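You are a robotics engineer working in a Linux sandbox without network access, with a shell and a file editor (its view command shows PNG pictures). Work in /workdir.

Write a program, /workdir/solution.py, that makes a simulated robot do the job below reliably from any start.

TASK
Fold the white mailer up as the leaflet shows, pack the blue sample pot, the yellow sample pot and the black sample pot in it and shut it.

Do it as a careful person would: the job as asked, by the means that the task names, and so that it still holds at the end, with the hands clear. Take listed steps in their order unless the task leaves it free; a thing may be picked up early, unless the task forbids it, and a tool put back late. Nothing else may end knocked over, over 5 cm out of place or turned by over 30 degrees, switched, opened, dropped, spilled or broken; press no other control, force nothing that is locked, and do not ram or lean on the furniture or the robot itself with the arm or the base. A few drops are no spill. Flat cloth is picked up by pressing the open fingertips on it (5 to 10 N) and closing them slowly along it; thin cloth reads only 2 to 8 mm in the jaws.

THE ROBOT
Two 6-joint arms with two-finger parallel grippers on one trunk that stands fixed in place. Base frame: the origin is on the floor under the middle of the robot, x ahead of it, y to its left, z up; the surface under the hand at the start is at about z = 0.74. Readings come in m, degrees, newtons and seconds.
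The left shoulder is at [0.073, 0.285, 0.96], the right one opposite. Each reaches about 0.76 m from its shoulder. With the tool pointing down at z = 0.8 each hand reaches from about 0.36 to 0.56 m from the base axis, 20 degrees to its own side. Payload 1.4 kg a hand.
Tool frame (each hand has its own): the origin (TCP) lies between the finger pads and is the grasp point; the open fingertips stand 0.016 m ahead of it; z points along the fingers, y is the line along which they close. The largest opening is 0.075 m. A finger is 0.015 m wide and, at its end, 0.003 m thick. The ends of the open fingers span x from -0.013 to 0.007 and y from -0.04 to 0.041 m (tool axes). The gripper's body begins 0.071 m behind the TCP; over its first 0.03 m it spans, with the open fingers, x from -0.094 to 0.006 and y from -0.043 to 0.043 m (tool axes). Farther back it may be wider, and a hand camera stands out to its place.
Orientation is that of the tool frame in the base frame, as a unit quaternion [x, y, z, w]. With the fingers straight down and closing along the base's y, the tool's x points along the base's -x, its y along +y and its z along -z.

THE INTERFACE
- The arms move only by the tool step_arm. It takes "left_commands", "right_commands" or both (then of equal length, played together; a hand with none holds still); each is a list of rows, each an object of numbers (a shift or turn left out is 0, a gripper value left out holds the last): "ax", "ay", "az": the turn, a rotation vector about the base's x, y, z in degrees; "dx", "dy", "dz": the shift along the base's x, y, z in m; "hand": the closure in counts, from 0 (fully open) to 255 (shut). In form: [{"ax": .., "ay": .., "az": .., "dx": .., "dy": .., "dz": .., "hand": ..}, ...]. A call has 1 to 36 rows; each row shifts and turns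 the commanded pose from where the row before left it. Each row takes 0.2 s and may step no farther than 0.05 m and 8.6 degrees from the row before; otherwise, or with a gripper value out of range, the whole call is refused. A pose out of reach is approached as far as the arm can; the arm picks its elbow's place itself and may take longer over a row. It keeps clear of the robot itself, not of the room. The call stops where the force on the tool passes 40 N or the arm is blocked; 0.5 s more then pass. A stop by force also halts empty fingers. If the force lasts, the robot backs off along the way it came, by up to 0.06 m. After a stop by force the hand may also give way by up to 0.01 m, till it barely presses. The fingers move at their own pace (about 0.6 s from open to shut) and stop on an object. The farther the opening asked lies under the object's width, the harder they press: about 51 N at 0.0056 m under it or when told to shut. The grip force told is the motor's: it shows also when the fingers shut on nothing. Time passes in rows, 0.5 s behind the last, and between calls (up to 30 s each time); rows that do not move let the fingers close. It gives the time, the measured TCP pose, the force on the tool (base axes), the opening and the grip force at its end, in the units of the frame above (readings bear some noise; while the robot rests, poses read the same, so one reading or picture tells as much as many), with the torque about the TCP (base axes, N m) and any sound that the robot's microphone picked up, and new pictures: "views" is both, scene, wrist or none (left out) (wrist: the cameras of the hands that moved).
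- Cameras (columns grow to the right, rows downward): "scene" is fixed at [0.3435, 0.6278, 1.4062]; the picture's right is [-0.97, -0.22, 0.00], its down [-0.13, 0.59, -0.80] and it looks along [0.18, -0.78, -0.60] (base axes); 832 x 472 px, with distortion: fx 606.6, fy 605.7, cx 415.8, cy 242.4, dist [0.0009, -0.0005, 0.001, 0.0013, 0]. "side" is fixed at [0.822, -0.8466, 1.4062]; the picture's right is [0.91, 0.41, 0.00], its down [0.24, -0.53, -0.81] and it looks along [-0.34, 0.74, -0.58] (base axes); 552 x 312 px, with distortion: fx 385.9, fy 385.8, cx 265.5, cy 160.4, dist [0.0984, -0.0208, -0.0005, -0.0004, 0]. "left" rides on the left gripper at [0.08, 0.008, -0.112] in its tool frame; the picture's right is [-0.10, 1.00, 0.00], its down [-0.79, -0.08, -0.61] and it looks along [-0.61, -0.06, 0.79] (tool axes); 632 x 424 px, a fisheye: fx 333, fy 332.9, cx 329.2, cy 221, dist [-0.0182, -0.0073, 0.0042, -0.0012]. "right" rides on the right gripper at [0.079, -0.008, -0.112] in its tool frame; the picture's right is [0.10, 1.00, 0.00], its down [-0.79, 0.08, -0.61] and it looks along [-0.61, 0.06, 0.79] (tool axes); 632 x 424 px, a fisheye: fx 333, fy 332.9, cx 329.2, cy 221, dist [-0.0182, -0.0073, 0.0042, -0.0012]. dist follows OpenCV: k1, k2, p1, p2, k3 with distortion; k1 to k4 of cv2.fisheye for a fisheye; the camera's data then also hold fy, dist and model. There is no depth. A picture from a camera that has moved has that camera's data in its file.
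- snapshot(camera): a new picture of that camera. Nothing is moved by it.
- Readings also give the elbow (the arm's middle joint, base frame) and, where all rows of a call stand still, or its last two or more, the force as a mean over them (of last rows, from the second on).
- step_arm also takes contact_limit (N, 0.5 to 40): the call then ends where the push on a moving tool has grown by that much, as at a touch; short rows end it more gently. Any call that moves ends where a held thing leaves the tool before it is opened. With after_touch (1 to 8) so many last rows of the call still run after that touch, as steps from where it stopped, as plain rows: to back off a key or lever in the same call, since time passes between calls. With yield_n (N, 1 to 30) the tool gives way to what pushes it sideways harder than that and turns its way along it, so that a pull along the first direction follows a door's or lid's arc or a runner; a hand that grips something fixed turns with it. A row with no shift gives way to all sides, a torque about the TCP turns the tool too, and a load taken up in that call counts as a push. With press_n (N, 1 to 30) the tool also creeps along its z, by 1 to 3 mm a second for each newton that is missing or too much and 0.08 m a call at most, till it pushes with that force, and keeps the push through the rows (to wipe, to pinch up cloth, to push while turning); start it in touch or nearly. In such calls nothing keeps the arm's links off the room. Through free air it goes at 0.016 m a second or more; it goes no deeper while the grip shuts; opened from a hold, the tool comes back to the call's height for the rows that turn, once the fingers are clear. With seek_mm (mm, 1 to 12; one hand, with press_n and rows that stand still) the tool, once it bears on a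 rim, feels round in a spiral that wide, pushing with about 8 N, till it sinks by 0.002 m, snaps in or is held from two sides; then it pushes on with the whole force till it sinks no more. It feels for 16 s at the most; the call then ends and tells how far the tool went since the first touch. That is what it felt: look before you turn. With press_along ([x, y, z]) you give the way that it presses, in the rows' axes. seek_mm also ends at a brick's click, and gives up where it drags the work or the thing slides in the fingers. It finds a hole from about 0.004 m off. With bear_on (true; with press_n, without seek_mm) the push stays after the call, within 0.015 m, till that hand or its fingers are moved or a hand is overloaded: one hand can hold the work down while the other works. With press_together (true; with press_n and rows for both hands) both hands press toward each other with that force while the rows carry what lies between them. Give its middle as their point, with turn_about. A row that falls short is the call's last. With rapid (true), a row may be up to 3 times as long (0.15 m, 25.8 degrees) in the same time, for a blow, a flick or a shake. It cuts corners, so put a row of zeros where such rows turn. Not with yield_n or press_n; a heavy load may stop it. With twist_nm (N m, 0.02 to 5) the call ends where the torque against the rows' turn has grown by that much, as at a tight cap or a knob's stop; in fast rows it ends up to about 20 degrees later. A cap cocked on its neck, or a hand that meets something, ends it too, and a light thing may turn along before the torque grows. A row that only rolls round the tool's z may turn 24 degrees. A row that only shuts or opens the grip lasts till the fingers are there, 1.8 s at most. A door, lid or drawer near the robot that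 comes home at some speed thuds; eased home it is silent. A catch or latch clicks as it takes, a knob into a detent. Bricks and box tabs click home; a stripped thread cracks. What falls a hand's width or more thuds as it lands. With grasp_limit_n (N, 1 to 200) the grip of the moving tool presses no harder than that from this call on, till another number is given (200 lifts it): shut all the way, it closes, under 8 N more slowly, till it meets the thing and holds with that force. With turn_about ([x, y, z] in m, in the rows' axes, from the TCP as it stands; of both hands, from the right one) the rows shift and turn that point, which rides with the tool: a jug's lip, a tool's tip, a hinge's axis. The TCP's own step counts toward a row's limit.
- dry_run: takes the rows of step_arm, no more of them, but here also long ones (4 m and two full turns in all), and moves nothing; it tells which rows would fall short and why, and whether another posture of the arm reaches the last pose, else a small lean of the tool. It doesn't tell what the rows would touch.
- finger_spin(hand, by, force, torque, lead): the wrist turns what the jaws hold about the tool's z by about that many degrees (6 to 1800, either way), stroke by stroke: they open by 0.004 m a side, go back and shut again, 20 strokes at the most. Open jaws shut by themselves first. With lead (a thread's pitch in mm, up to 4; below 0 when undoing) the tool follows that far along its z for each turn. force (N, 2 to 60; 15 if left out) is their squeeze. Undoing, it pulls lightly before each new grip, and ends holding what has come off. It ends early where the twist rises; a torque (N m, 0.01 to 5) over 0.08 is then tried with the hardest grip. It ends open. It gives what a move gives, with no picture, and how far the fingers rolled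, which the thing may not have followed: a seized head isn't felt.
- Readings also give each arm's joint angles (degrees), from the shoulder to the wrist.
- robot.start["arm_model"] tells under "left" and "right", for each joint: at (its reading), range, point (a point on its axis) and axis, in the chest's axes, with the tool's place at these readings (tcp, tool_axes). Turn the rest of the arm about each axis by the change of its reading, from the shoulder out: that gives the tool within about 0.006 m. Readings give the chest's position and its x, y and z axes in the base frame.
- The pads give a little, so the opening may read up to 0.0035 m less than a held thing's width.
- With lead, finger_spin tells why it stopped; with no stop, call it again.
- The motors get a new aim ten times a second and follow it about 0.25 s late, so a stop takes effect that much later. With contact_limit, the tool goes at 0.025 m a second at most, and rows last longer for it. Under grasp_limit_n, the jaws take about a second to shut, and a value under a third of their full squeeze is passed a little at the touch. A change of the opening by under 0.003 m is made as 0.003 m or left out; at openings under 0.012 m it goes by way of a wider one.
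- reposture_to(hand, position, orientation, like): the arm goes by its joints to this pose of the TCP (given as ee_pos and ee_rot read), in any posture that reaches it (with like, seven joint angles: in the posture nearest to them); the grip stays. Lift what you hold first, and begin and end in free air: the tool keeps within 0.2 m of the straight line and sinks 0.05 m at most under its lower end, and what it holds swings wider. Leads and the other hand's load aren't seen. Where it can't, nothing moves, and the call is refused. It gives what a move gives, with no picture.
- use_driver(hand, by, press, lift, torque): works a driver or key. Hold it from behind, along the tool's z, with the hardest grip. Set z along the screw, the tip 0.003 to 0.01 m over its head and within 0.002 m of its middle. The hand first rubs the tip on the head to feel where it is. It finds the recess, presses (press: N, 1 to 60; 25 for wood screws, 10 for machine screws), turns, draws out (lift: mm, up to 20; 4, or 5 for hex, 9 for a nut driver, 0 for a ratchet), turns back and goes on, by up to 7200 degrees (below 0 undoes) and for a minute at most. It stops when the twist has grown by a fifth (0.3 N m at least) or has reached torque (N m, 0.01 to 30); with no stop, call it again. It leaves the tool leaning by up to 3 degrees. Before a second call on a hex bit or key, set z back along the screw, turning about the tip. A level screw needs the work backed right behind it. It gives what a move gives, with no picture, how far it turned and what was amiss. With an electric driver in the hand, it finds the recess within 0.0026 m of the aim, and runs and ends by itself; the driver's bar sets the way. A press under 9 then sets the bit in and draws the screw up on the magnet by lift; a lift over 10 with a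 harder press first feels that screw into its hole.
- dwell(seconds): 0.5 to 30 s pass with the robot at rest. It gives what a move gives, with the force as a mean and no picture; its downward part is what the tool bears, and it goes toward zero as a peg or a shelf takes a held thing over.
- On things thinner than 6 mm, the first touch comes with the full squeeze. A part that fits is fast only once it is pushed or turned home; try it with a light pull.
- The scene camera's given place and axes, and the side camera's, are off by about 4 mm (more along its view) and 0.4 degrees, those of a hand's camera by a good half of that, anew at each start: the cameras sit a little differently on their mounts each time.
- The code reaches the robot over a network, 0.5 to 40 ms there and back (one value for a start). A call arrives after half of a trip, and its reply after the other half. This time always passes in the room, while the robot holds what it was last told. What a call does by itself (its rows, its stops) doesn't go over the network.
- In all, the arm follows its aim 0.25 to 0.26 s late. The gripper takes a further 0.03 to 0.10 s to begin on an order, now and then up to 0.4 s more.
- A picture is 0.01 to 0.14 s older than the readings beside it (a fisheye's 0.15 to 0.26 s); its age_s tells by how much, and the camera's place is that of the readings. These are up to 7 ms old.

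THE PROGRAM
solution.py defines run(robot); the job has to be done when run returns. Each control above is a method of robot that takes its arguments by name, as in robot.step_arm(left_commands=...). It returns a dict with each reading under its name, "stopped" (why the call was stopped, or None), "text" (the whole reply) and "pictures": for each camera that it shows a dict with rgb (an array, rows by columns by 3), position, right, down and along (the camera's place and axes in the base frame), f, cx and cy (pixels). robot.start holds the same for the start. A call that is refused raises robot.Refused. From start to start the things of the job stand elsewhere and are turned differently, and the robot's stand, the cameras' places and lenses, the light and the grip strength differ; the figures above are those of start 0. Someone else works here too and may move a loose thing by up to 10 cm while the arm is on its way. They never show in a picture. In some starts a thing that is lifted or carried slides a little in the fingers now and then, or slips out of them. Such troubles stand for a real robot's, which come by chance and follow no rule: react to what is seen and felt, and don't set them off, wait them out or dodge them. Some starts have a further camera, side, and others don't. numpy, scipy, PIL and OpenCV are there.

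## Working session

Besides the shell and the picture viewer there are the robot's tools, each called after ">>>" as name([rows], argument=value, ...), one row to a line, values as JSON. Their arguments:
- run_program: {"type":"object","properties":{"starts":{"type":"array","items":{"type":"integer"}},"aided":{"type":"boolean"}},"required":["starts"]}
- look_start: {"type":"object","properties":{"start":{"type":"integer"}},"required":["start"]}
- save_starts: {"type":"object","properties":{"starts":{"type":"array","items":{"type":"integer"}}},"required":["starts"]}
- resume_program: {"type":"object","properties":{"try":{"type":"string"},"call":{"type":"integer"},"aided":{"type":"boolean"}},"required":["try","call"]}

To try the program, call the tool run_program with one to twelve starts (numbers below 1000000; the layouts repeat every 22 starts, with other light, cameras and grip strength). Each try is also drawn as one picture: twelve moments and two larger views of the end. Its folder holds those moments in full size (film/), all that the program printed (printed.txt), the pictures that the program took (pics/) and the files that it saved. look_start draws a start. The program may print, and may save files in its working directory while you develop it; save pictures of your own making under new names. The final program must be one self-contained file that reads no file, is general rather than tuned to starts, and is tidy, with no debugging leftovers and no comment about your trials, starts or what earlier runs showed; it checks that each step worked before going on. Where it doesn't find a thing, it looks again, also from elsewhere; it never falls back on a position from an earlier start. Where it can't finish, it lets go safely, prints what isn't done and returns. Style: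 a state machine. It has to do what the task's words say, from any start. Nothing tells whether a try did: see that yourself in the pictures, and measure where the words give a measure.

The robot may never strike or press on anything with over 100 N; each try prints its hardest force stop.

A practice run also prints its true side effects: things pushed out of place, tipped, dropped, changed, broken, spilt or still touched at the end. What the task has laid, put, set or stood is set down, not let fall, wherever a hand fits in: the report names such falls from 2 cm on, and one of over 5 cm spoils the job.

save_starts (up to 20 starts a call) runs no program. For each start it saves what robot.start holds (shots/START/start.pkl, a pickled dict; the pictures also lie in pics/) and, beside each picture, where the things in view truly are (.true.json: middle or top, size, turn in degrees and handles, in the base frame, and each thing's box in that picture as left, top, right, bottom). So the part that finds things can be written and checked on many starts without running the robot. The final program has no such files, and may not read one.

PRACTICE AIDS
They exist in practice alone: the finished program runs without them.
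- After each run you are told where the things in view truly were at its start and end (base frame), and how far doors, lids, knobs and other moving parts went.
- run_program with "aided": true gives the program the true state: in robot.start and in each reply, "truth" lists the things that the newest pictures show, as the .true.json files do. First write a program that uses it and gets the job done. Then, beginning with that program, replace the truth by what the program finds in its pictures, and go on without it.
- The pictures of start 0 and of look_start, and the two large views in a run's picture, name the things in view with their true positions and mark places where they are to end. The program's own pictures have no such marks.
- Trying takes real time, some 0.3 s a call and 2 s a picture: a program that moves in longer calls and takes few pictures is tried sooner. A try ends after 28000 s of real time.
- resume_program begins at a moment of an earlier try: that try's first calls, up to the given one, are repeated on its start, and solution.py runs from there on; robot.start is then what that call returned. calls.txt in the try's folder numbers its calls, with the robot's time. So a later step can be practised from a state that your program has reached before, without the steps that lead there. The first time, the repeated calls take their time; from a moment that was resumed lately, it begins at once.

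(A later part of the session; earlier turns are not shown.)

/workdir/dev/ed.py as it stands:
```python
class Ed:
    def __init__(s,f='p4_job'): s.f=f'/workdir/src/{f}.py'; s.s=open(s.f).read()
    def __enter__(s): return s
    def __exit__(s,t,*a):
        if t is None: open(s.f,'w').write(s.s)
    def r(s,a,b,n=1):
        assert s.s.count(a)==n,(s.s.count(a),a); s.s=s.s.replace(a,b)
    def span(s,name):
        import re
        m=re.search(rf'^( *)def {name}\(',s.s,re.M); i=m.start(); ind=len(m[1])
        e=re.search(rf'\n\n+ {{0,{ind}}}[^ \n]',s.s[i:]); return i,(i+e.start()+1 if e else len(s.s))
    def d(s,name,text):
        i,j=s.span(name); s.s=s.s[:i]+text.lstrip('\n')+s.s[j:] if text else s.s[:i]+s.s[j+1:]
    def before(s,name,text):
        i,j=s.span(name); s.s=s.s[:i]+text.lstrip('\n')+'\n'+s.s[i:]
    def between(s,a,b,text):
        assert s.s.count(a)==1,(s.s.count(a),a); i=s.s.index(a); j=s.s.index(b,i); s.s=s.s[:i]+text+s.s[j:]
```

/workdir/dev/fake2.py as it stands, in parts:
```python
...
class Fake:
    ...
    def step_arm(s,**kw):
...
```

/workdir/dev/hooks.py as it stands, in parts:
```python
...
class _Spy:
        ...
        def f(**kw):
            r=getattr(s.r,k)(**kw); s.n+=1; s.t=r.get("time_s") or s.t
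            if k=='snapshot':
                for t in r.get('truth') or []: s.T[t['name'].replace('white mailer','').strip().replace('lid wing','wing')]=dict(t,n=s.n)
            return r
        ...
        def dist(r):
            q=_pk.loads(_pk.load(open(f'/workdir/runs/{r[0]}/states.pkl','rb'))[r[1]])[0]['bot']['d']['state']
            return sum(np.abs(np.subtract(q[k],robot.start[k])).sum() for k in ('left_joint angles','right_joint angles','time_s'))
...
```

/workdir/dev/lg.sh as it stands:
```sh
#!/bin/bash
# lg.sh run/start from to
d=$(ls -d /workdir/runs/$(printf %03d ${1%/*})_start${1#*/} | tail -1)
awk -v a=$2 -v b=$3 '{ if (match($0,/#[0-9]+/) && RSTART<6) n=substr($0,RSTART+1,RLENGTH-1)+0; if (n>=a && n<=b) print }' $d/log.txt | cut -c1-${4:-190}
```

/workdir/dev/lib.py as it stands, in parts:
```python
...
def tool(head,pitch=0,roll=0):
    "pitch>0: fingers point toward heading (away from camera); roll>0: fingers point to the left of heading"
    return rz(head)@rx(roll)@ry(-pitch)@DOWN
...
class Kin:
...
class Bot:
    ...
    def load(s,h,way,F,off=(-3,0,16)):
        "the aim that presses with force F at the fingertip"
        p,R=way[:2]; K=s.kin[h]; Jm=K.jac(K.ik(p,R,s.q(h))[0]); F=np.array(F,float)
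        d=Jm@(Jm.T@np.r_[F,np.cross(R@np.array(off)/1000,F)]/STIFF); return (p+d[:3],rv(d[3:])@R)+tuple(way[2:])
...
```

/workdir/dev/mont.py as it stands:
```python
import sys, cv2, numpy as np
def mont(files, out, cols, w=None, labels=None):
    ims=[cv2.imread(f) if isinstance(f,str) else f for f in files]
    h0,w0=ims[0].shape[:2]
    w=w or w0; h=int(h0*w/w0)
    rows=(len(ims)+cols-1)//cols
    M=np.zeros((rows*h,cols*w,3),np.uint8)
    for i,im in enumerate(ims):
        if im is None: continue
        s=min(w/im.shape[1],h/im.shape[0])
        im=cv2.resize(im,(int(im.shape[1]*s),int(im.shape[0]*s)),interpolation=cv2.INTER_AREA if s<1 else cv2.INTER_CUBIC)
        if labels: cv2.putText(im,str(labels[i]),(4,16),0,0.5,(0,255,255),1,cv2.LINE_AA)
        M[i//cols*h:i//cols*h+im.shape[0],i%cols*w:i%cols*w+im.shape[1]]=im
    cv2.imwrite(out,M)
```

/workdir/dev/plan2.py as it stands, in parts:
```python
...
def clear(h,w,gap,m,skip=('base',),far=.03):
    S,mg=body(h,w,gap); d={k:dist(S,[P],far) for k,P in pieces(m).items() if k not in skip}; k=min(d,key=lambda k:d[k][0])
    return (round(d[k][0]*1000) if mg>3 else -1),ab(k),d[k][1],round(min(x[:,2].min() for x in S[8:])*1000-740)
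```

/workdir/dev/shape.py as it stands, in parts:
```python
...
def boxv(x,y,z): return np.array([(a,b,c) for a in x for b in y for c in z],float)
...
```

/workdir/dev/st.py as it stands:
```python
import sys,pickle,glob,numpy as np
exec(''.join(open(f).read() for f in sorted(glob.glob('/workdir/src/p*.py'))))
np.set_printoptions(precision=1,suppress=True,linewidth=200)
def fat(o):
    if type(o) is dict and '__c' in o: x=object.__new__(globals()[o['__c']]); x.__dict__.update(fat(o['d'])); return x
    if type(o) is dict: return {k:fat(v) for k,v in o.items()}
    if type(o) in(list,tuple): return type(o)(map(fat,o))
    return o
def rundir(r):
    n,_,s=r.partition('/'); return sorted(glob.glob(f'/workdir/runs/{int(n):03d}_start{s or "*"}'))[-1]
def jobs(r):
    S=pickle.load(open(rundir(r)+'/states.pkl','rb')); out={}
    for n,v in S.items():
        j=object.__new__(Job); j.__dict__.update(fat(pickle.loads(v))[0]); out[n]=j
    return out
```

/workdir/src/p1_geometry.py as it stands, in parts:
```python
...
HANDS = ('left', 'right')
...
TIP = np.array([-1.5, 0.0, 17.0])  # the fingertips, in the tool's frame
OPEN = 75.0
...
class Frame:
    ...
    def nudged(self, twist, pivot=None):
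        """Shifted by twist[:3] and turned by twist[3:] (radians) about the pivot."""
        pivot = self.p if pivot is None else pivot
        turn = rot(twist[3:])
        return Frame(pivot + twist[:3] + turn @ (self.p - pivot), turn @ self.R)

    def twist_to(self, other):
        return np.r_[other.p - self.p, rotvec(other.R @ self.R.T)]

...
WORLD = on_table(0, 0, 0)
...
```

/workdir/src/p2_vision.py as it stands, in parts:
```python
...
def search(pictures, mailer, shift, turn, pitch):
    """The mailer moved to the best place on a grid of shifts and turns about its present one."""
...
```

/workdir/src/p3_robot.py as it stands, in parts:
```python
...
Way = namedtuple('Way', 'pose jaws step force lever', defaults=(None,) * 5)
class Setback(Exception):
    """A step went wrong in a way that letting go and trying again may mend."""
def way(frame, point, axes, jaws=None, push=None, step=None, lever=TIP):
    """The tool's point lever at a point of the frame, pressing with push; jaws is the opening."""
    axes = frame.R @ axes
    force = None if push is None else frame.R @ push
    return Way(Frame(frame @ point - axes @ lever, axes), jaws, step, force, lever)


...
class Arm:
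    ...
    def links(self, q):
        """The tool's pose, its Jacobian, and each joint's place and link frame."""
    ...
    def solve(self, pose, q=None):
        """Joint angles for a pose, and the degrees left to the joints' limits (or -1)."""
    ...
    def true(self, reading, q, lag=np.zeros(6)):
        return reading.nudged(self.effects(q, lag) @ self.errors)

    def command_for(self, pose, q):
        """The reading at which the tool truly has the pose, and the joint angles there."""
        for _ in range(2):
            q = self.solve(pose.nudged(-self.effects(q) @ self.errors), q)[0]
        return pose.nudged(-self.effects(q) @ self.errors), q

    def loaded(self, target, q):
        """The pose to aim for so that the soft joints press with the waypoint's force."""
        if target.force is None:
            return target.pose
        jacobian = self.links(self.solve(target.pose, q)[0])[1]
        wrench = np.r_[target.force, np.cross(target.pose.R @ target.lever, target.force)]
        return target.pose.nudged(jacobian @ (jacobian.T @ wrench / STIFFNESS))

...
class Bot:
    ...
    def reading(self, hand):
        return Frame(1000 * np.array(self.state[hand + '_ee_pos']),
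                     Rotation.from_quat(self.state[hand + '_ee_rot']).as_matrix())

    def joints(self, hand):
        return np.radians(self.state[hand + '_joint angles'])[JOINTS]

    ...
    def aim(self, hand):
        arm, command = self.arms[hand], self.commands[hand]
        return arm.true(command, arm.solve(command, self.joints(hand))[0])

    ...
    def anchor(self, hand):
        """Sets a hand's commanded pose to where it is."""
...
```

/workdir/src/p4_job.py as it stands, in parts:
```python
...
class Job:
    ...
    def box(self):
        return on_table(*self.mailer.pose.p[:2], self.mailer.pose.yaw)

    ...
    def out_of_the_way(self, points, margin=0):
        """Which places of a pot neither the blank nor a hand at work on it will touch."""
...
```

```bash
cd /workdir; dev/lg.sh 85/4 335 346 150; echo S3; dev/lg.sh 85/3 440 447 150 | cut -c1-120;  dev/lg.sh 85/3 464 470 120; echo S6; dev/lg.sh 85/6 315 321 120; dev/lg.sh 85/6 339 346 120; echo S1; dev/lg.sh 85/1 320 343 120; dev/lg.sh 85/1 363 369 120; dev/lg.sh 85/1 382 405 120; echo S10; dev/lg.sh 85/10 351 374 120
```

```text
   #335 l(24 87 28) o(-1 42 0.6) e(32 -20 36) F(-3 3 16) w8.9 r(-28 -88 15) o(-0 19 0.1) e(-3 -0 -3) F(0 1 -1) w17.0
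#335 t=607 real=807 == latch_side right
   #336 r(-26 -89 16) o(0 20 -0.3) e(-2 -1 -2) F(3 2 0) w8.9
   #337 r(-28 -90 2) o(-0 19 -0.4) e(44 26 38) F(-4 -2 22) w9.2 ! heard: click, click
   #338 r(-25 -89 5) o(-0 20 -0.2) e(-1 0 -1) F(5 3 -1) w9.2
   #339 r(-27 -92 88) o(0 20 -0.6) e(-3 -2 -2) F(-1 -1 -2) w26.3
   #340 r(-25 -88 74) o(0 20 -0.1) e(-1 -1 2) F(1 -0 2) w0.0
   #341 r(-27 -86 65) o(0 19 -0.0) e(31 20 36) F(-1 -2 19) w0.0
   #342 r(-26 -87 108) o(0 20 -0.5) e(-2 2 -2) F(1 -0 -1) w0.0
   #343 r(-74 -352 161) o(-2 15 -0.2) e(-3 -1 1) F(-3 1 -2) w74.7
   #344 l(-27 87 79) o(-1 41 0.4) e(-2 -0 -5) F(2 -2 -1) w34.8
#344 t=625 real=836 == pack_pots left
   #345 l(-83 150 183) o(-62 27 -0.2) e(-3 1 -6) F(2 -2 0) w74.7 r(-94 -146 188) o(57 27 0.1) e(-3 -2 -2) F(-0 -1 0) w74.7
S3
   #440 l(-22 84 16) o(0 20 -0.9) e(2 -3 -3) F(1 -2 -2) w15.4 r(28 -84 29) o(-6 44 -0.4) e(48 18 43) F(-5 -3 16) w2.2
#440 t=752 real=957 == latch_side left
   #441 l(-22 86 15) o(1 20 -0.5) e(1 -1 -3) F(3 -3 0) w9.2
   #442 l(-24 87 1) o(1 20 0.6) e(40 -32 35) F(0 -2 20) w9.2 ! heard: click, click
   #443 l(-22 87 3) o(1 20 0.4) e(1 0 -2) F(-1 1 -0) w9.2
   #444 l(-26 89 88) o(0 20 0.9) e(-2 2 -2) F(-0 1 -2) w26.2
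   #445 l(-24 86 75) o(0 20 0.8) e(0 1 3) F(-3 3 1) w0.0
   #446 l(-28 86 65) o(-0 19 1.1) e(26 -22 34) F(1 -1 15) w0.0
   #447 l(-28 88 108) o(-0 19 0.8) e(-3 2 -2) F(-1 -0 -1) w0.0
   #464 l(21 88 29) o(0 42 -0.1) e(33 -22 36) F(-4 3 19) w8.9 r(-27 -87 11) o(0 19 0.0) e(-3 1 -6) F(4 3 -5) w15.9
#464 t=797 real=1026 == latch_side right
   #465 r(-28 -90 12) o(0 19 -0.8) e(-3 -2 -6) F(3 2 -1) w9.2
   #466 r(-29 -91 2) o(0 19 -0.8) e(39 27 37) F(-2 -1 25) w9.2 ! heard: click, click
   #467 r(-28 -92 5) o(0 19 -0.6) e(-3 -1 -1) F(-0 -0 1) w9.2
   #468 r(-26 -92 88) o(-0 19 -0.4) e(-2 -2 -2) F(-3 -2 -2) w26.2
   #469 r(-25 -89 75) o(-0 20 -0.1) e(-1 -0 3) F(1 0 2) w0.0
   #470 r(-27 -88 66) o(0 20 -0.3) e(30 20 33) F(-0 -1 17) w0.0
S6
   #315 l(25 87 28) o(7 43 -0.6) e(47 -23 46) F(-5 -1 18) w2.0 r(-22 -84 17) o(-0 20 0.6) e(2 4 -1) F(1 1 -1) w16.8
#315 t=540 real=715 == latch_side right
   #316 r(-21 -86 17) o(-0 20 0.4) e(3 2 -1) F(-2 -2 0) w11.9
   #317 r(-26 -87 1) o(-0 19 -0.6) e(38 32 34) F(-1 -0 16) w9.2 ! heard: click, click
   #318 r(-23 -85 4) o(-0 20 -0.2) e(1 0 -1) F(3 2 -1) w9.2
   #319 r(-26 -90 88) o(0 20 -0.9) e(-2 -4 -2) F(0 1 -2) w26.1
   #320 r(-25 -85 76) o(0 20 -0.6) e(-1 -2 4) F(-1 -2 1) w0.0
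   #321 r(-27 -89 64) o(0 19 -1.1) e(25 19 33) F(-0 -0 16) w0.0
   #339 l(-27 88 17) o(-0 19 0.0) e(-3 0 -1) F(4 -4 -2) w16.8 r(24 -88 27) o(0 41 -0.5) e(30 22 34) F(-2 -1 15) w8.9
#339 t=582 real=783 == latch_side left
   #340 l(-27 91 16) o(0 19 0.5) e(-3 3 -2) F(-4 3 1) w8.9
   #341 l(-31 92 9) o(-0 18 0.7) e(41 -25 46) F(-6 1 28) w8.6
   #342 l(-27 91 16) o(-0 19 0.4) e(-3 0 3) F(3 -3 2) w8.6
   #343 l(-26 92 26) o(-0 19 0.3) e(-2 1 -2) F(0 1 -3) w13.5
   #344 l(-26 91 27) o(-0 19 0.1) e(-2 -0 -1) F(1 0 -0) w8.6
   #345 l(-32 91 18) o(-1 18 0.7) e(46 -28 50) F(-5 1 28) w8.9
   #346 l(-25 93 26) o(-0 19 0.3) e(-1 1 4) F(-1 0 4) w8.9
S1
   #320 r(-21 -182 66) o(0 21 40.2) e(2 -4 4) F(3 0 1) w0.0
   #321 r(-25 -76 98) o(0 20 29.6) e(-0 -6 0) F(-4 -4 1) w0.0
   #322 r(-24 -81 53) o(1 20 1.5) e(6 15 20) F(-2 -1 7) w44.2
   #323 r(-23 -79 9) o(0 20 1.6) e(7 7 9) F(-0 1 2) w37.4
   #324 r(-22 -82 14) o(-1 20 1.8) e(2 5 -3) F(-1 -2 -1) w15.4 ! stopped in row 6 (right hand): the held thing left the 
   #325 l(26 83 29) o(8 44 -0.6) e(50 -17 44) F(-3 2 12) w2.1 r(-24 -84 14) o(-0 20 0.8) e(1 4 -4) F(1 2 -2) w15.3
#325 t=578 real=779 == latch_side right
   #326 r(-24 -86 14) o(-0 20 0.5) e(0 2 -4) F(-0 -1 -0) w10.1
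   #327 r(-27 -86 8) o(-0 19 -0.2) e(36 34 47) F(-0 -0 25) w8.8
   #328 r(-24 -87 12) o(-1 20 -0.1) e(0 -0 -0) F(3 4 -0) w8.8
   #329 r(-25 -89 24) o(-0 20 -0.4) e(-1 -3 -4) F(1 1 -4) w13.9
   #330 r(-26 -88 24) o(-0 20 -0.2) e(-1 -1 -4) F(0 0 0) w9.0
   #331 r(-28 -89 17) o(-0 19 -0.7) e(39 36 50) F(-3 -3 27) w9.0
   #332 r(-23 -88 24) o(-0 20 -0.2) e(0 -1 3) F(-3 -1 3) w9.0
   #333 r(-25 -90 26) o(-0 20 -0.3) e(-1 -2 -2) F(4 6 -3) w13.9
   #334 r(-25 -89 27) o(-0 20 -0.1) e(-1 -2 -1) F(4 5 0) w8.8
   #335 r(-29 -91 18) o(0 19 -1.1) e(43 39 54) F(-5 -4 31) w8.8
   #336 r(-25 -89 26) o(-0 20 0.1) e(-1 -0 3) F(-2 1 5) w8.8
   #337 r(-26 -91 26) o(-0 20 -0.3) e(-2 -1 -1) F(3 5 -2) w13.9
   #338 r(-28 -95 86) o(0 19 -1.1) e(-4 -5 -3) F(-0 -0 -4) w25.8
   #339 r(-25 -92 75) o(0 20 -0.4) e(-2 -4 2) F(0 1 2) w0.0
   #340 r(-30 -94 61) o(0 19 -1.4) e(22 18 32) F(2 -1 16) w0.0
   #341 r(-27 -93 107) o(0 20 -0.7) e(-3 -3 -3) F(0 0 -1) w0.0
latch_side: the tabs did not click home
   #342 l(-22 75 64) o(6 42 0.8) e(-7 -1 -7) F(4 -2 -4) w28.1
   #343 l(-32 76 119) o(5 39 1.8) e(-9 2 -8) F(2 -1 -2) w28.1
   #363 r(-27 -89 17) o(0 20 -0.7) e(-3 -2 -1) F(-0 2 -0) w16.0
#363 t=650 real=891 == latch_side right
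   #364 r(-27 -90 17) o(0 20 -0.5) e(-3 -2 -1) F(1 2 -1) w9.0 ! heard: click, click
   #365 r(-30 -90 12) o(0 19 -1.1) e(37 30 46) F(-3 -1 27) w9.0
   #366 r(-26 -90 18) o(0 20 -0.5) e(-2 -0 1) F(1 3 -0) w9.0
   #367 r(-26 -95 86) o(-0 19 -0.7) e(-2 -4 -3) F(3 4 -2) w25.9
   #368 r(-24 -93 75) o(0 20 -0.3) e(-0 -5 3) F(-0 -0 3) w0.0
   #369 r(-29 -93 63) o(0 19 -1.3) e(26 18 33) F(-0 -2 16) w0.0
   #382 l(-33 178 57) o(-1 19 -39.7) e(-8 1 -5) F(-5 -2 2) w0.0
   #383 l(-34 78 89) o(-1 18 -29.1) e(-7 7 -8) F(-0 4 1) w0.0
   #384 l(-32 85 36) o(-1 18 -0.0) e(-1 -10 3) F(-3 2 3) w44.1
   #385 l(-31 79 1) o(-1 18 -1.4) e(0 -7 1) F(1 -1 5) w37.2
   #386 l(-31 86 4) o(-0 18 0.1) e(-6 -1 -14) F(0 1 -0) w16.7 ! stopped in row 5 (left hand): the held thing left the to
   #387 l(-27 87 15) o(-0 19 -0.1) e(-2 -1 -3) F(1 -1 -1) w16.7 r(23 -88 26) o(-0 41 -0.5) e(32 20 36) F(-7 -4 16) w8.7
#387 t=694 real=961 == latch_side left
   #388 l(-27 90 15) o(-0 19 0.7) e(-3 2 -3) F(0 -1 -0) w8.7
   #389 l(-30 91 10) o(-0 19 0.9) e(40 -27 44) F(-3 2 27) w8.7
   #390 l(-26 90 15) o(-0 20 0.6) e(-2 1 1) F(2 -1 -1) w8.7
   #391 l(-26 91 25) o(-0 20 0.2) e(-2 1 -3) F(-0 -0 -2) w13.7
   #392 l(-27 90 25) o(-0 20 0.0) e(-3 0 -3) F(-3 4 0) w8.5
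   #393 l(-30 92 18) o(-1 18 0.8) e(44 -29 49) F(-4 2 29) w8.5
   #394 l(-25 91 25) o(-0 19 0.3) e(-1 1 2) F(-3 2 3) w8.5
   #395 l(-26 90 26) o(-1 20 -0.3) e(-2 -0 -2) F(0 -1 -1) w13.9
   #396 l(-25 92 26) o(-0 20 -0.1) e(-1 1 -2) F(-1 1 -0) w8.5
   #397 l(-32 93 18) o(-1 18 0.6) e(47 -32 52) F(-3 2 31) w8.5
   #398 l(-25 92 26) o(-0 20 0.1) e(-1 -0 4) F(-1 -1 3) w8.5
   #399 l(-25 91 25) o(-1 20 -0.4) e(-0 -1 -3) F(-1 -1 -2) w14.6
   #400 l(-26 93 87) o(-0 19 -0.3) e(-2 0 -3) F(0 0 -3) w26.6
   #401 l(-23 91 75) o(-0 20 -0.7) e(0 1 3) F(-3 3 2) w0.0
   #402 l(-28 92 63) o(-1 19 0.2) e(29 -18 32) F(-1 1 18) w0.0
   #403 l(-27 91 109) o(-0 20 -0.1) e(-2 -1 -1) F(0 -1 -1) w0.0
latch_side: the tabs did not click home
   #404 l(-47 91 162) o(-1 19 -0.2) e(-1 -0 -3) F(0 0 -3) w26.0
   #405 l(-47 91 163) o(-1 19 -0.1) e(0 -0 1) F(0 1 -0) w26.0
S10
   #351 l(-19 181 57) o(1 21 -38.8) e(4 3 -4) F(-4 -0 2) w0.0
   #352 l(-23 77 91) o(1 20 -28.3) e(2 6 -6) F(-1 2 1) w0.0
   #353 l(-18 84 39) o(1 21 0.4) e(11 -12 6) F(2 -3 2) w44.4
   #354 l(-18 79 3) o(1 21 -0.4) e(12 -7 3) F(0 0 2) w37.4
   #355 l(-18 82 7) o(1 21 -0.4) e(6 -6 -11) F(-1 -0 0) w14.4 ! stopped in row 6 (left hand): the held thing left the to
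   #356 l(-22 86 16) o(0 20 -0.3) e(2 -1 -2) F(-0 -1 -1) w17.4 r(23 -84 26) o(-4 43 0.3) e(47 22 45) F(-4 -2 17) w1.9
#356 t=615 real=803 == latch_side left
   #357 l(-22 86 16) o(0 20 -0.4) e(2 -2 -1) F(1 -2 -0) w8.9
   #358 l(-24 87 10) o(0 19 0.2) e(41 -31 47) F(-3 2 28) w8.5
   #359 l(-22 86 16) o(1 20 -0.1) e(2 -0 1) F(3 -4 0) w8.5
   #360 l(-24 84 25) o(0 20 0.1) e(0 -1 -3) F(0 -1 -3) w13.7
   #361 l(-24 86 25) o(0 20 0.5) e(-0 0 -3) F(1 1 -0) w8.9
   #362 l(-27 88 17) o(0 19 0.8) e(43 -34 51) F(-6 2 27) w8.9
   #363 l(-24 86 24) o(0 20 0.1) e(0 -0 4) F(3 -3 1) w8.9
   #364 l(-24 89 28) o(0 20 0.4) e(-0 3 -0) F(-1 1 -2) w13.7
   #365 l(-25 87 28) o(-0 20 0.3) e(-1 1 -0) F(0 -0 1) w8.5
   #366 l(-32 87 19) o(-0 19 1.1) e(44 -37 55) F(-3 3 30) w8.5
   #367 l(-25 86 27) o(0 20 -0.0) e(-1 -0 5) F(3 -3 2) w8.5
   #368 l(-26 84 28) o(-0 20 -0.2) e(-2 -2 -0) F(2 -1 -2) w12.6
   #369 l(-31 88 87) o(-1 19 0.6) e(-6 1 -3) F(-3 4 -1) w26.6
   #370 l(-27 85 74) o(-1 20 0.4) e(-3 0 2) F(0 1 3) w0.0
   #371 l(-29 83 65) o(-1 19 -0.1) e(26 -24 37) F(-0 -1 16) w0.0
   #372 l(-29 87 108) o(-1 19 0.6) e(-4 0 -2) F(0 -1 -2) w0.0
latch_side: the tabs did not click home
   #373 l(-53 90 161) o(-1 18 1.3) e(-3 3 -4) F(1 1 -3) w25.9
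   #374 l(-55 92 160) o(-1 18 1.7) e(-2 2 -0) F(-0 0 1) w25.9
```

```bash
cd /workdir; grep -H "SHORT" runs/085*/log.txt | grep -v "robot's body\|other arm" | sed 's/runs.085_//; s/.log.txt: */ /' | cut -c1-290 | head -20; grep -c SHORT runs/085*/log.txt | tr '\n' ' '
```

```text
start3 #286 l(-23 -31 30) o(92 28 57.4) e(-3 12 34) F(-4 -1 9) w3.0 ! left hand SHORT: row 14 (row 14: joint 4 at its end (1 is at the shoulder); short by 0.005 m and 5.0 degrees)
start5 #122 l(5 -116 6) o(155 15 -0.4) e(-545 -313 2) F(-1 0 -1) w0.0 r(-131 294 32) o(-174 17 2.2) e(318 -239 44) F(5 -1 9) w0.0 ! right hand SHORT: row 10 (row 10: the arm can't take that pose from this posture; short by 0.004 m and 0.0 degrees)
start5 #124 l(-247 -228 31) o(155 23 -1.0) e(-349 -186 23) F(4 1 6) w0.0 r(-27 248 71) o(-174 15 0.3) e(-1 -0 -2) F(-3 -1 1) w0.0 ! left hand SHORT: row 14 (row 14: the arm is stretched; short by 0.023 m and 0.0 degrees)
start5 #142 l(167 -24 36) o(155 13 0.8) e(-199 -114 37) F(-1 1 0) w0.0 r(-128 289 32) o(-173 17 3.2) e(107 -106 47) F(5 -2 8) w0.0 ! right hand SHORT: row 12 (row 12: the arm can't take that pose from this posture; short by 0.005 m and 0.0 degrees)
start5 #165 l(139 -44 12) o(156 14 2.2) e(-401 -236 8) F(-0 -0 -1) w0.0 r(-145 299 38) o(-174 20 1.1) e(154 -132 42) F(5 -1 6) w0.0 ! right hand SHORT: row 24 (row 24: the arm can't take that pose from this posture; short by 0.004 m and 0.0 degrees)
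start5 #166 l(139 -44 12) o(156 14 2.2) e(-401 -236 8) F(-0 1 -1) w0.0 r(-160 297 62) o(-174 24 1.4) e(292 -236 75) F(17 1 10) w0.0 ! right hand SHORT: row 1 (row 1: the arm can't take that pose from this posture; short by 0.008 m and 0.0 degrees)
start5 #168 l(-235 -251 9) o(156 18 1.0) e(-406 -253 -62) F(-1 1 -1) w0.0 r(-30 247 73) o(-174 16 0.6) e(-3 -1 -0) F(-5 -1 0) w0.0 ! left hand SHORT: row 22 (row 22: the arm is stretched; short by 0.022 m and 0.0 degrees)
start5 #191 l(-230 -231 47) o(156 19 -1.4) e(-334 -191 26) F(4 0 1) w0.0 r(-27 250 19) o(-175 16 -0.1) e(-1 0 -53) F(7 1 -0) w0.0 ! left hand SHORT: row 14 (row 14: the arm can't take that pose from this posture; short by 0.017 m and 0.0 degrees)
start5 #211 l(143 -58 84) o(150 16 1.2) e(-405 -249 82) F(-2 1 -1) w0.0 r(-144 303 37) o(-172 20 1.8) e(95 -93 49) F(12 -0 10) w0.0 ! right hand SHORT: row 19 (row 19: the arm can't take that pose from this posture; short by 0.005 m and 0.0 degrees)
start5 #212 l(143 -58 84) o(150 16 1.1) e(-405 -249 82) F(-1 0 -0) w0.0 r(-117 302 9) o(-172 14 2.8) e(152 -117 23) F(16 2 -1) w0.0 ! right hand SHORT: row 1 (row 1: the arm can't take that pose from this posture; short by 0.008 m and 0.0 degrees) stopped in row 2 (right hand): the force o
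start5 #228 l(148 -37 13) o(156 13 0.7) e(-221 -129 14) F(-1 0 0) w0.0 r(-139 295 32) o(-173 19 2.0) e(98 -100 47) F(5 -2 6) w0.0 ! right hand SHORT: row 22 (row 22: the arm can't take that pose from this posture; short by 0.004 m and 0.0 degrees)
start6 #161 r(-18 29 30) o(-90 26 -56.5) e(4 -13 36) F(-8 4 12) w3.0 ! right hand SHORT: row 14 (row 14: joint 4 at its end (1 is at the shoulder); short by 0.003 m and 3.0 degrees)
start9 #314 r(67 -97 112) o(4 1 0.5) e(-20 -8 77) F(-3 -1 -1) w35.0 ! right hand SHORT: row 9 (row 9: joint 4 at its end (1 is at the shoulder); short by 0.013 m and 3.0 degrees)
start9 #320 r(64 -99 120) o(4 1 0.6) e(-1 0 -43) F(12 5 1) w25.8 ! right hand SHORT: row 3 (row 3: joint 4 at its end (1 is at the shoulder); short by 0.017 m and 0.0 degrees)
start9 #328 r(68 -95 115) o(5 1 0.8) e(-19 -6 80) F(-1 -1 -0) w34.6 ! right hand SHORT: row 9 (row 9: joint 4 at its end (1 is at the shoulder); short by 0.016 m and 4.0 degrees)
start9 #334 r(64 -96 122) o(5 2 0.9) e(-1 1 -50) F(11 4 1) w25.8 ! right hand SHORT: row 3 (row 3: joint 4 at its end (1 is at the shoulder); short by 0.018 m and 0.0 degrees)
start9 #342 r(70 -93 112) o(4 1 0.7) e(-17 -5 76) F(6 2 2) w35.0 ! right hand SHORT: row 9 (row 9: joint 4 at its end (1 is at the shoulder); short by 0.013 m and 4.0 degrees)
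start9 #348 r(64 -96 113) o(4 1 0.4) e(-2 0 -50) F(-9 -5 -1) w25.8 ! right hand SHORT: row 3 (row 3: joint 4 at its end (1 is at the shoulder); short by 0.019 m and 0.0 degrees)
start9 #350 r(64 -97 115) o(4 1 0.5) e(-0 -1 -7) F(10 4 0) w25.8 ! right hand SHORT: row 1 (row 1: joint 4 at its end (1 is at the shoulder); short by 0.005 m and 0.0 degrees)
start9 #357 r(69 -93 112) o(4 1 0.8) e(-18 -5 76) F(4 2 0) w35.0 ! right hand SHORT: row 9 (row 9: joint 4 at its end (1 is at the shoulder); short by 0.013 m and 4.0 degrees)
runs/085_start0/log.txt:1 runs/085_start1/log.txt:0 runs/085_start10/log.txt:24 runs/085_start11/log.txt:0 runs/085_start2/log.txt:1 runs/085_start3/log.txt:5 runs/085_start4/log.txt:0 runs/085_start5/log.txt:46 runs/085_start6/log.txt:1 runs/085_start7/log.txt:0 runs/085_start8/log.txt:0 runs/085_start9/log.txt:20 
```

```bash
cd /workdir; cat > /tmp/e1.py <<'EOF'
import sys; sys.path.insert(0,'/workdir/dev')
from ed import Ed
with Ed('p3_robot') as e:
    e.r("""PAUSE = Way()
""","""PAUSE = Way()
Row = namedtuple('Row', 'command jaws way')
""")
    e.r("""and the degrees left to the joints' limits (or -1).""","""and the degrees left to their limits (below 0: out of reach).""")
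    e.r("""            q = np.clip(q + step / max(1, abs(step).max() / 0.4), self.low, self.high)
        return q, -1""","""            q = np.clip(q + step / max(1, abs(step).max() / 0.4), self.low - 0.2, self.high + 0.2)
        return q, -90""")
    e.before('loaded','''
    def spared(self, pose, q):
        """The pose, tilted about the fingertips as far as the wrist's range demands."""
        excess = q - np.clip(q, self.low + 0.05, self.high - 0.05)
        wrist = [joint for joint in (3, 4) if excess[joint]]
        if not wrist:
            return pose
        tilts = np.vstack([np.cross(np.eye(3), -pose.R @ TIP).T, np.eye(3)])
        gains = np.linalg.lstsq(self.links(q)[1], tilts, rcond=None)[0]
        tilt = np.linalg.lstsq(gains[wrist], -excess[wrist], rcond=None)[0]
        return pose.nudged(np.r_[0, 0, 0, np.clip(tilt, -0.15, 0.15)], pose @ TIP)
''')
    e.d('rows','''
    def rows(self, hand, ways, step, turn):
        """The rows that lead through the waypoints, by at most step and turn each."""
        arm, command, pose, q = self.arms[hand], self.commands[hand], self.aim(hand), self.joints(hand)
        rows = []
        for number, target in enumerate(ways):
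            end = pose if target.pose is None else arm.loaded(target, q)
            for part in between(pose, end, target.step or step, turn):
                goal, q = arm.command_for(part, q)
                for command in between(command, arm.spared(goal, q), 49, 8.55):
                    rows.append(Row(command, target.jaws, number))
            pose = end
        return rows
''')
    e.d('send','''
    def send(self, rows, squeeze):
        arguments = {} if squeeze is None else {'grasp_limit_n': squeeze}
        for hand in rows:
            arguments[hand + '_commands'] = commands = []
            for row in rows[hand]:
                twist = self.commands[hand].twist_to(row.command)
                values = np.r_[twist[:3] / 1000, np.degrees(twist[3:])]
                commands.append(dict(zip(('dx', 'dy', 'dz', 'ax', 'ay', 'az'), values.tolist())))
                if row.jaws is not None:
                    commands[-1]['hand'] = int(255 * (1 - min(row.jaws, OPEN) / OPEN))
                self.commands[hand] = row.command
        self.state = self.robot.step_arm(**arguments)
        heard = re.findall(r'^heard.*', self.state['text'], re.M)
        self.clicks += sum(line.count('click') for line in heard)
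''')
    e.d('both','''
    def play(self, rows, squeeze):
        """Plays rows in step for the hands. Gives the row in which they were cut short, if any."""
        count = max(map(len, rows.values()))
        for path in rows.values():
            path += path[-1:] * (count - len(path))
        for first in range(0, count, 36):
            self.send({hand: path[first:first + 36] for hand, path in rows.items()}, squeeze)
            text = self.state['text']
            if self.state['stopped']:
                self.commands = {hand: self.reading(hand) for hand in HANDS}
                self.adrift.clear()
                row = re.search(r'stopped in row (\\d+)', text)
                return min(first + (int(row[1]) if row else 36), count) - 1
            short = dict(re.findall(r'(left|right) hand out of reach.*?row (\\d+)', text))
            if short:
                row = first + min(map(int, short.values())) - 1
                self.commands |= {hand: path[row].command for hand, path in rows.items()}
                self.adrift |= short.keys()
                return row
        return None

    def both(self, ways, step=30, turn=7.5, squeeze=None):
        """Moves each hand through its waypoints, leaving out those that it can't reach."""
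        for _ in range(6):
            for hand in self.adrift & ways.keys():
                self.anchor(hand)
            resting = {hand: [Way(self.aim(hand))] for hand in HANDS if hand not in ways}
            rows = {hand: self.rows(hand, ways[hand], step, turn) for hand in ways}
            row, stopped = self.play(rows, squeeze), self.state['stopped']
            if row is None:
                return
            if stopped and 'left the tool' not in self.state['text']:
                raise Setback(stopped)
            # A flap that moves in the fingers ends the call too: go on from where it stopped.
            ways = {hand: remaining(ways[hand], path[row].way + (hand in self.adrift))
                    for hand, path in rows.items()} | (resting if stopped else {})
            ways = {hand: rest for hand, rest in ways.items() if rest}
            if not ways:
                return
        raise Setback('the hands are kept from their way')
''')
    e.r('''class Arm:
''','''def between(start, end, step, turn):
    """Evenly spaced poses after start up to end, at most step and turn apart."""
    twist = start.twist_to(end)
    count = int(np.ceil(max(np.linalg.norm(twist[:3]) / step,
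                            np.degrees(np.linalg.norm(twist[3:])) / turn, 0.5) - 1e-3))
    return [start.nudged(twist * k / count) for k in range(1, count + 1)]


def remaining(ways, first):
    """The waypoints from that one on, the first of them with the pose and opening then due."""
    if first == len(ways):
        return []
    due = ways[0]
    for target in ways[1:first + 1]:
        due = (target if target.pose else due)._replace(
            jaws=due.jaws if target.jaws is None else target.jaws)
    return [due, *ways[first + 1:]]


class Arm:
''')
EOF
python3 /tmp/e1.py; grep -n "Row\b" src/p3_robot.py | head
```

```text
25:Row = namedtuple('Row', 'command jaws way')
200:                    rows.append(Row(command, target.jaws, number))
```

```bash
cd /workdir; cat > dev/rm.py <<'EOF'
"reach map for a tool orientation"
import sys; sys.path.insert(0,'/workdir/dev')
import lib,shape
from st import *
S=pickle.load(open('/workdir/shots/5/start.pkl','rb')); BODY=[shape.boxv((-.2,.13),(-.42,.42),(.82,.92))]
def rmap(f,xs,ys,hand='left'):
    A=Arm(S,hand); K=lib.Kin(S,hand)
    print('   y',*[f'{y:7d}' for y in ys])
    for x in xs:
        o=[]
        for y in ys:
            w=f(x,y); q0=A.solve(way(WORLD,(350,y*.5+140,100),tool(0,15)).pose)[0]; q,m=A.solve(A.loaded(w,q0),q0)
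            d=shape.dist(shape.arm(K,q,0,hand)[:13],BODY,.099)[0]*1000
            o.append(f'{m:4.0f}/{d:2.0f}')
        print(f'{x:4d}',*o)
if __name__=='__main__':
    for p in (15,5):
        print('pitch',p); rmap(lambda x,y:way(WORLD,(x,y,3),tool(-15,p),0,(0,0,-5)),range(240,600,30),range(-150,451,75))
EOF
python3 dev/rm.py; python3 - <<'EOF'
import sys; sys.path.insert(0,'/workdir/dev')
from st import *
J=jobs('85/5')
for n,j in J.items():
    if j.state=='turn_blank': print(n,j.box.p,round(j.box.yaw),j.table.far)
EOF
dev/lg.sh 85/5 104 122 200
```

```text
pitch 15
   y    -150     -75       0      75     150     225     300     375     450
 240   44/ 0   58/ 0   56/ 0   39/ 0   25/ 0   16/ 0   12/ 0   17/ 0   27/47
 270   43/ 0   57/ 0   60/ 0   44/ 0   31/ 0   22/ 0   19/ 0   23/ 0   33/56
 300   40/30   55/29   65/28   49/28   37/27   29/27   26/27   30/27   38/65
 330   36/59   53/59   63/58   55/57   43/57   36/56   33/56   36/57   45/82
 360   30/89   50/88   61/87   61/87   50/86   43/86   41/86   44/86   51/99
 390  -90/99   46/99   58/99   66/99   57/99   50/99   48/99   51/99   59/99
 420  -90/99   41/99   54/99   62/99   65/99   59/99   57/99   59/99   64/99
 450  -90/99   34/99   49/99   58/99   64/99   67/99   65/99   65/99   61/99
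 480  -90/99  -90/99   44/99   54/99   60/99   63/99   63/99   61/99   56/99
 510  -90/99  -90/99   36/99   48/99   55/99   58/99   58/99   56/99   51/99
 540  -90/99  -90/99  -90/99   41/99   49/99   52/99   53/99   51/99   45/99
 570  -90/99  -90/99  -90/99   22/99   40/99   45/99   46/99   44/99   37/99
pitch 5
   y    -150     -75       0      75     150     225     300     375     450
 240   32/ 0   48/ 0   58/ 0   48/ 0   35/ 0   26/ 0   23/ 0   25/ 0   34/50
 270   29/22   45/22   56/21   54/21   41/21   33/21   30/21   32/21   40/59
 300   22/52   42/51   53/51   60/51   48/51   40/51   37/51   39/51   46/75
 330  -90/80   38/81   50/81   58/81   55/81   47/81   44/81   47/80   53/97
 360  -90/99   34/99   46/99   55/99   61/99   55/99   52/99   54/99   60/99
 390  -90/99   27/99   42/99   51/99   57/99   60/99   61/99   60/99   56/99
 420  -90/99  -90/99   37/99   47/99   53/99   56/99   57/99   56/99   52/99
 450  -90/99  -90/99   30/99   41/99   48/99   51/99   53/99   51/99   48/99
 480  -90/99  -90/99  -90/99   35/99   42/99   46/99   47/99   46/99   42/99
 510  -90/99  -90/99  -90/99   25/99   35/99   40/99   41/99   40/99   35/99
 540  -90/99  -90/99  -90/99  -90/99   25/99   32/99   34/99   32/99   25/99
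 570  -90/99  -90/99  -90/99  -90/99  -90/99  -90/99   20/99   14/99  -90/99
107 [437.5 134.9 740. ] -171 740.0
125 [400.  90. 740.] -90 740.0
151 [437.8 135.5 740. ] -171 740.0
168 [400.  90. 740.] -90 740.0
192 [400.  90. 740.] -90 740.0
218 [437.8 135.5 740. ] -171 740.0
233 [400.  90. 740.] -90 740.0
251 [400.  90. 740.] -90 740.0
   #104 l(-4 -197 187) o(176 28 -0.3) e(1 -0 -3) F(-0 -0 -0) w74.8 r(98 455 191) o(165 28 0.4) e(-5 1 1) F(-1 -0 -1) w74.8
  #107 pots far 740.0 blue(534 420)err(-1 -2) yellow(531 -420)err(-3 4) black(445 -417)err(-3 4)
#107 t=150 real=184 == turn_blank right
   #108 l(60 -161 187) o(111 28 0.3) e(0 -2 -2) F(1 -0 -1) w74.8 r(104 132 191) o(-130 28 -0.1) e(-3 1 1) F(5 3 -1) w74.8
  #110 look (439 136 -171) moved(-1 -0 0) sup 0.84 err[1.4 0.4 0.1] 
   #111 l(-38 -125 14) o(155 15 -0.3) e(-3 -1 1) F(-1 0 2) w0.0 r(192 103 27) o(-174 15 0.7) e(-2 -1 12) F(0 1 2) w0.0 ! right hand SHORT: row 9 (row 9: the arm would meet the robot's body; short by 0
  #112 anchor right 
   #113 l(-38 -126 8) o(155 15 -0.4) e(-15 2 18) F(5 -1 3) w0.0 r(191 102 26) o(-174 15 1.0) e(-12 -10 35) F(-0 -0 0) w0.0 ! right hand SHORT: row 2 (row 2: the arm would meet the robot's body; short 
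  #114 anchor right 
   #115 l(-17 -129 4) o(155 15 -0.5) e(-199 -116 9) F(-5 1 -2) w0.0 r(192 104 25) o(-174 16 0.9) e(209 -160 44) F(-1 -2 0) w0.0 ! right hand SHORT: row 1 (row 1: the arm would meet the robot's body; s
  #116 anchor right 
   #117 l(-3 -120 5) o(156 15 -0.6) e(-381 -221 6) F(-1 1 0) w0.0 r(187 110 24) o(-174 15 0.6) e(235 -168 25) F(1 1 0) w0.0 ! right hand SHORT: row 2 (row 2: the arm would meet the robot's body; short
   #118 l(-2 -120 5) o(156 15 -0.5) e(-381 -220 6) F(-2 1 -1) w0.0 r(186 110 24) o(-174 15 0.6) e(422 -303 42) F(1 2 1) w0.0 ! right hand SHORT: row 1 (row 1: the arm would meet the robot's body; shor
  #119 anchor right 
   #120 l(5 -117 6) o(156 15 -0.4) e(-545 -314 2) F(-3 1 -2) w0.0 r(183 114 24) o(-174 15 0.5) e(240 -167 18) F(0 0 1) w0.0 ! right hand SHORT: row 1 (row 1: the arm would meet the robot's body; short
   #121 l(5 -116 6) o(155 15 -0.4) e(-545 -314 2) F(-1 1 -1) w0.0 r(-49 262 17) o(-174 13 1.4) e(239 -168 21) F(4 1 1) w0.0
   #122 l(5 -116 6) o(155 15 -0.4) e(-545 -313 2) F(-1 0 -1) w0.0 r(-131 294 32) o(-174 17 2.2) e(318 -239 44) F(5 -1 9) w0.0 ! right hand SHORT: row 10 (row 10: the arm can't take that pose from this
```

```bash
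cd /workdir; python3 - <<'EOF'
import json,glob,numpy as np
names=set()
for i in range(22):
    T={}
    for f in glob.glob(f'shots/{i}/pics/*.true.json'):
        for t in json.load(open(f))['things']: T[t['name']]=t
    names|=set(T)
    f=lambda k:'(%d %d)'%tuple(np.array(T[k]['centre'][:2])*1000) if k in T and 'centre' in T[k] else '?'
    print(i,'M',f('white mailer'),round(T['white mailer']['yaw']+90),*[c[:3]+f(c+' sample pot') for c in('blue','yellow','black')],*[k[:8]+f(k) for k in T if 'mailer' not in k and 'sample pot' not in k])
EOF
grep -h "pots far" runs/085_start{0,1,2,3,4,5,6,7,9,10,11}/log.txt | cut -c1-110 | awk 'NR%3==1'
```

```text
0 M (417 -103) 151 blu(444 148) yel(410 -456) bla(498 -320)
1 M (452 123) 19 blu(558 372) yel(564 -135) bla(472 -194)
2 M (322 64) 3 blu(557 288) yel(468 -166) bla(585 -104)
3 M (448 -6) -20 blu(448 297) yel(303 -274) bla(512 -209)
4 M (427 -21) -15 blu(575 373) yel(455 -353) bla(515 -263)
5 M (441 146) 189 blu(616 360) yel(573 -91) bla(513 -160)
6 M (449 -68) 76 blu(325 289) yel(414 -277) bla(347 -359)
7 M (431 142) -13 blu(529 451) yel(501 -94) bla(678 -238)
8 M (543 158) 177 blu(393 350) yel(659 -275) bla(451 -215)
9 M (367 -77) 33 blu(370 309) yel(583 -261) bla(548 -378)
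10 M (412 -77) -16 blu(348 216) yel(345 -417) bla(464 -329)
11 M (419 -21) 101 blu(412 362) yel(439 -280) bla(346 -315)
12 M (444 37) 17 blu(575 356) yel(630 -191) bla(718 -178)
13 M (372 -89) 6 blu(261 186) yel(300 -402) bla(395 -406)
14 M (505 151) 237 blu(425 482) yel(349 -338) bla(583 -189)
15 M (462 -26) 48 blu(417 255) yel(507 -317) bla(338 -285)
16 M (488 -87) 73 blu(256 108) yel(372 -419) bla(571 -359)
17 M (447 221) 175 blu(260 444) yel(435 -225) bla(592 -186)
18 M (472 69) 251 blu(457 253) yel(656 -401) bla(444 -396)
19 M (394 -77) 32 blu(426 182) yel(300 -312) bla(354 -438)
20 M (555 92) 169 blu(473 445) yel(563 -227) bla(657 -267)
21 M (446 -58) 94 blu(270 347) yel(394 -329) bla(429 -260)
  #82 pots far 750.0 blue(446 155)err(2 -2) yellow(411 -446)err(-2 1) black(498 -311)err(-3 -0)
  #74 pots far 790.0 blue(557 366)err(1 -2) yellow(562 -137)err(-4 1) black(471 -195)err(-3 3)
  #86 pots far 700.0 blue(557 287)err(1 -4) yellow(469 -160)err(-1 3) black(582 -100)err(-3 1)
  #160 pots far 700.0 blue(530 420)err(2 -3) yellow(532 -420)err(0 1) black(582 -100)err(-4 1)
  #137 pots far 725.0 blue(530 420)err(-2 -4) yellow(305 -271)err(2 2) black(512 -208)err(-1 1)
  #74 pots far 825.0 blue(577 378)err(-0 -2) yellow(456 -341)err(1 4) black(514 -252)err(-1 3)
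  #74 pots far 740.0 blue(609 349)err(-2 -2) yellow(570 -98)err(-2 3) black(510 -168)err(-3 2)
  #107 pots far 740.0 blue(534 420)err(-1 -2) yellow(531 -420)err(-3 4) black(445 -417)err(-3 4)
  #108 pots far 660.0 blue(528 420)err(-1 -2) yellow(530 -420)err(-3 3) black(349 -360)err(1 2)
  #85 pots far 755.0 blue(523 443)err(0 -4) yellow(529 -414)err(2 4) black(674 -239)err(-2 2)
  #96 pots far 700.0 blue(527 418)err(0 -4) yellow(528 -454)err(-2 4) black(547 -370)err(-3 3)
  #108 pots far 760.0 blue(532 420)err(-0 -1) yellow(351 -407)err(4 3) black(526 -416)err(1 5)
  #108 pots far 720.0 blue(528 418)err(-1 -3) yellow(528 -419)err(-5 3) black(351 -301)err(-0 1)
```

```bash
cd /workdir; cat > dev/tm.py <<'EOF'
"tm.py run starts : table maps"
import sys; sys.path.insert(0,'/workdir/dev')
from st import *
from mont import mont
ims=[];lab=[]
for s in sys.argv[2:]:
    J=jobs(sys.argv[1]+'/'+s); js=[j for j in J.values() if j.table]
    if not js:
        continue
    j=js[0]; T=j.table
    im=np.zeros(T.room.shape+(3,),np.uint8); im[T.inside>0]=(0,0,160); im[T.room>0]=(70,110,70); im[T.room>35]=(90,160,90)
    im[j.out_of_the_way(T.POINTS,12)&(T.room>35)]=(255,255,255)
    for c,p in j.pots.items(): cv2.circle(im,tuple(((p-T.POINTS[0,0,:2])/5).astype(int)[::-1].tolist()),4,(255,0,0),-1)
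    ims.append(cv2.resize(im[::-1,::-1],None,fx=2,fy=2,interpolation=0)); lab.append(s)
mont(ims,'/workdir/dev/m1.png',3,480,lab)
EOF
python3 dev/tm.py 85 0 1 2 3 4 5 6 7 9 10 11
```

```text
(no output)
```

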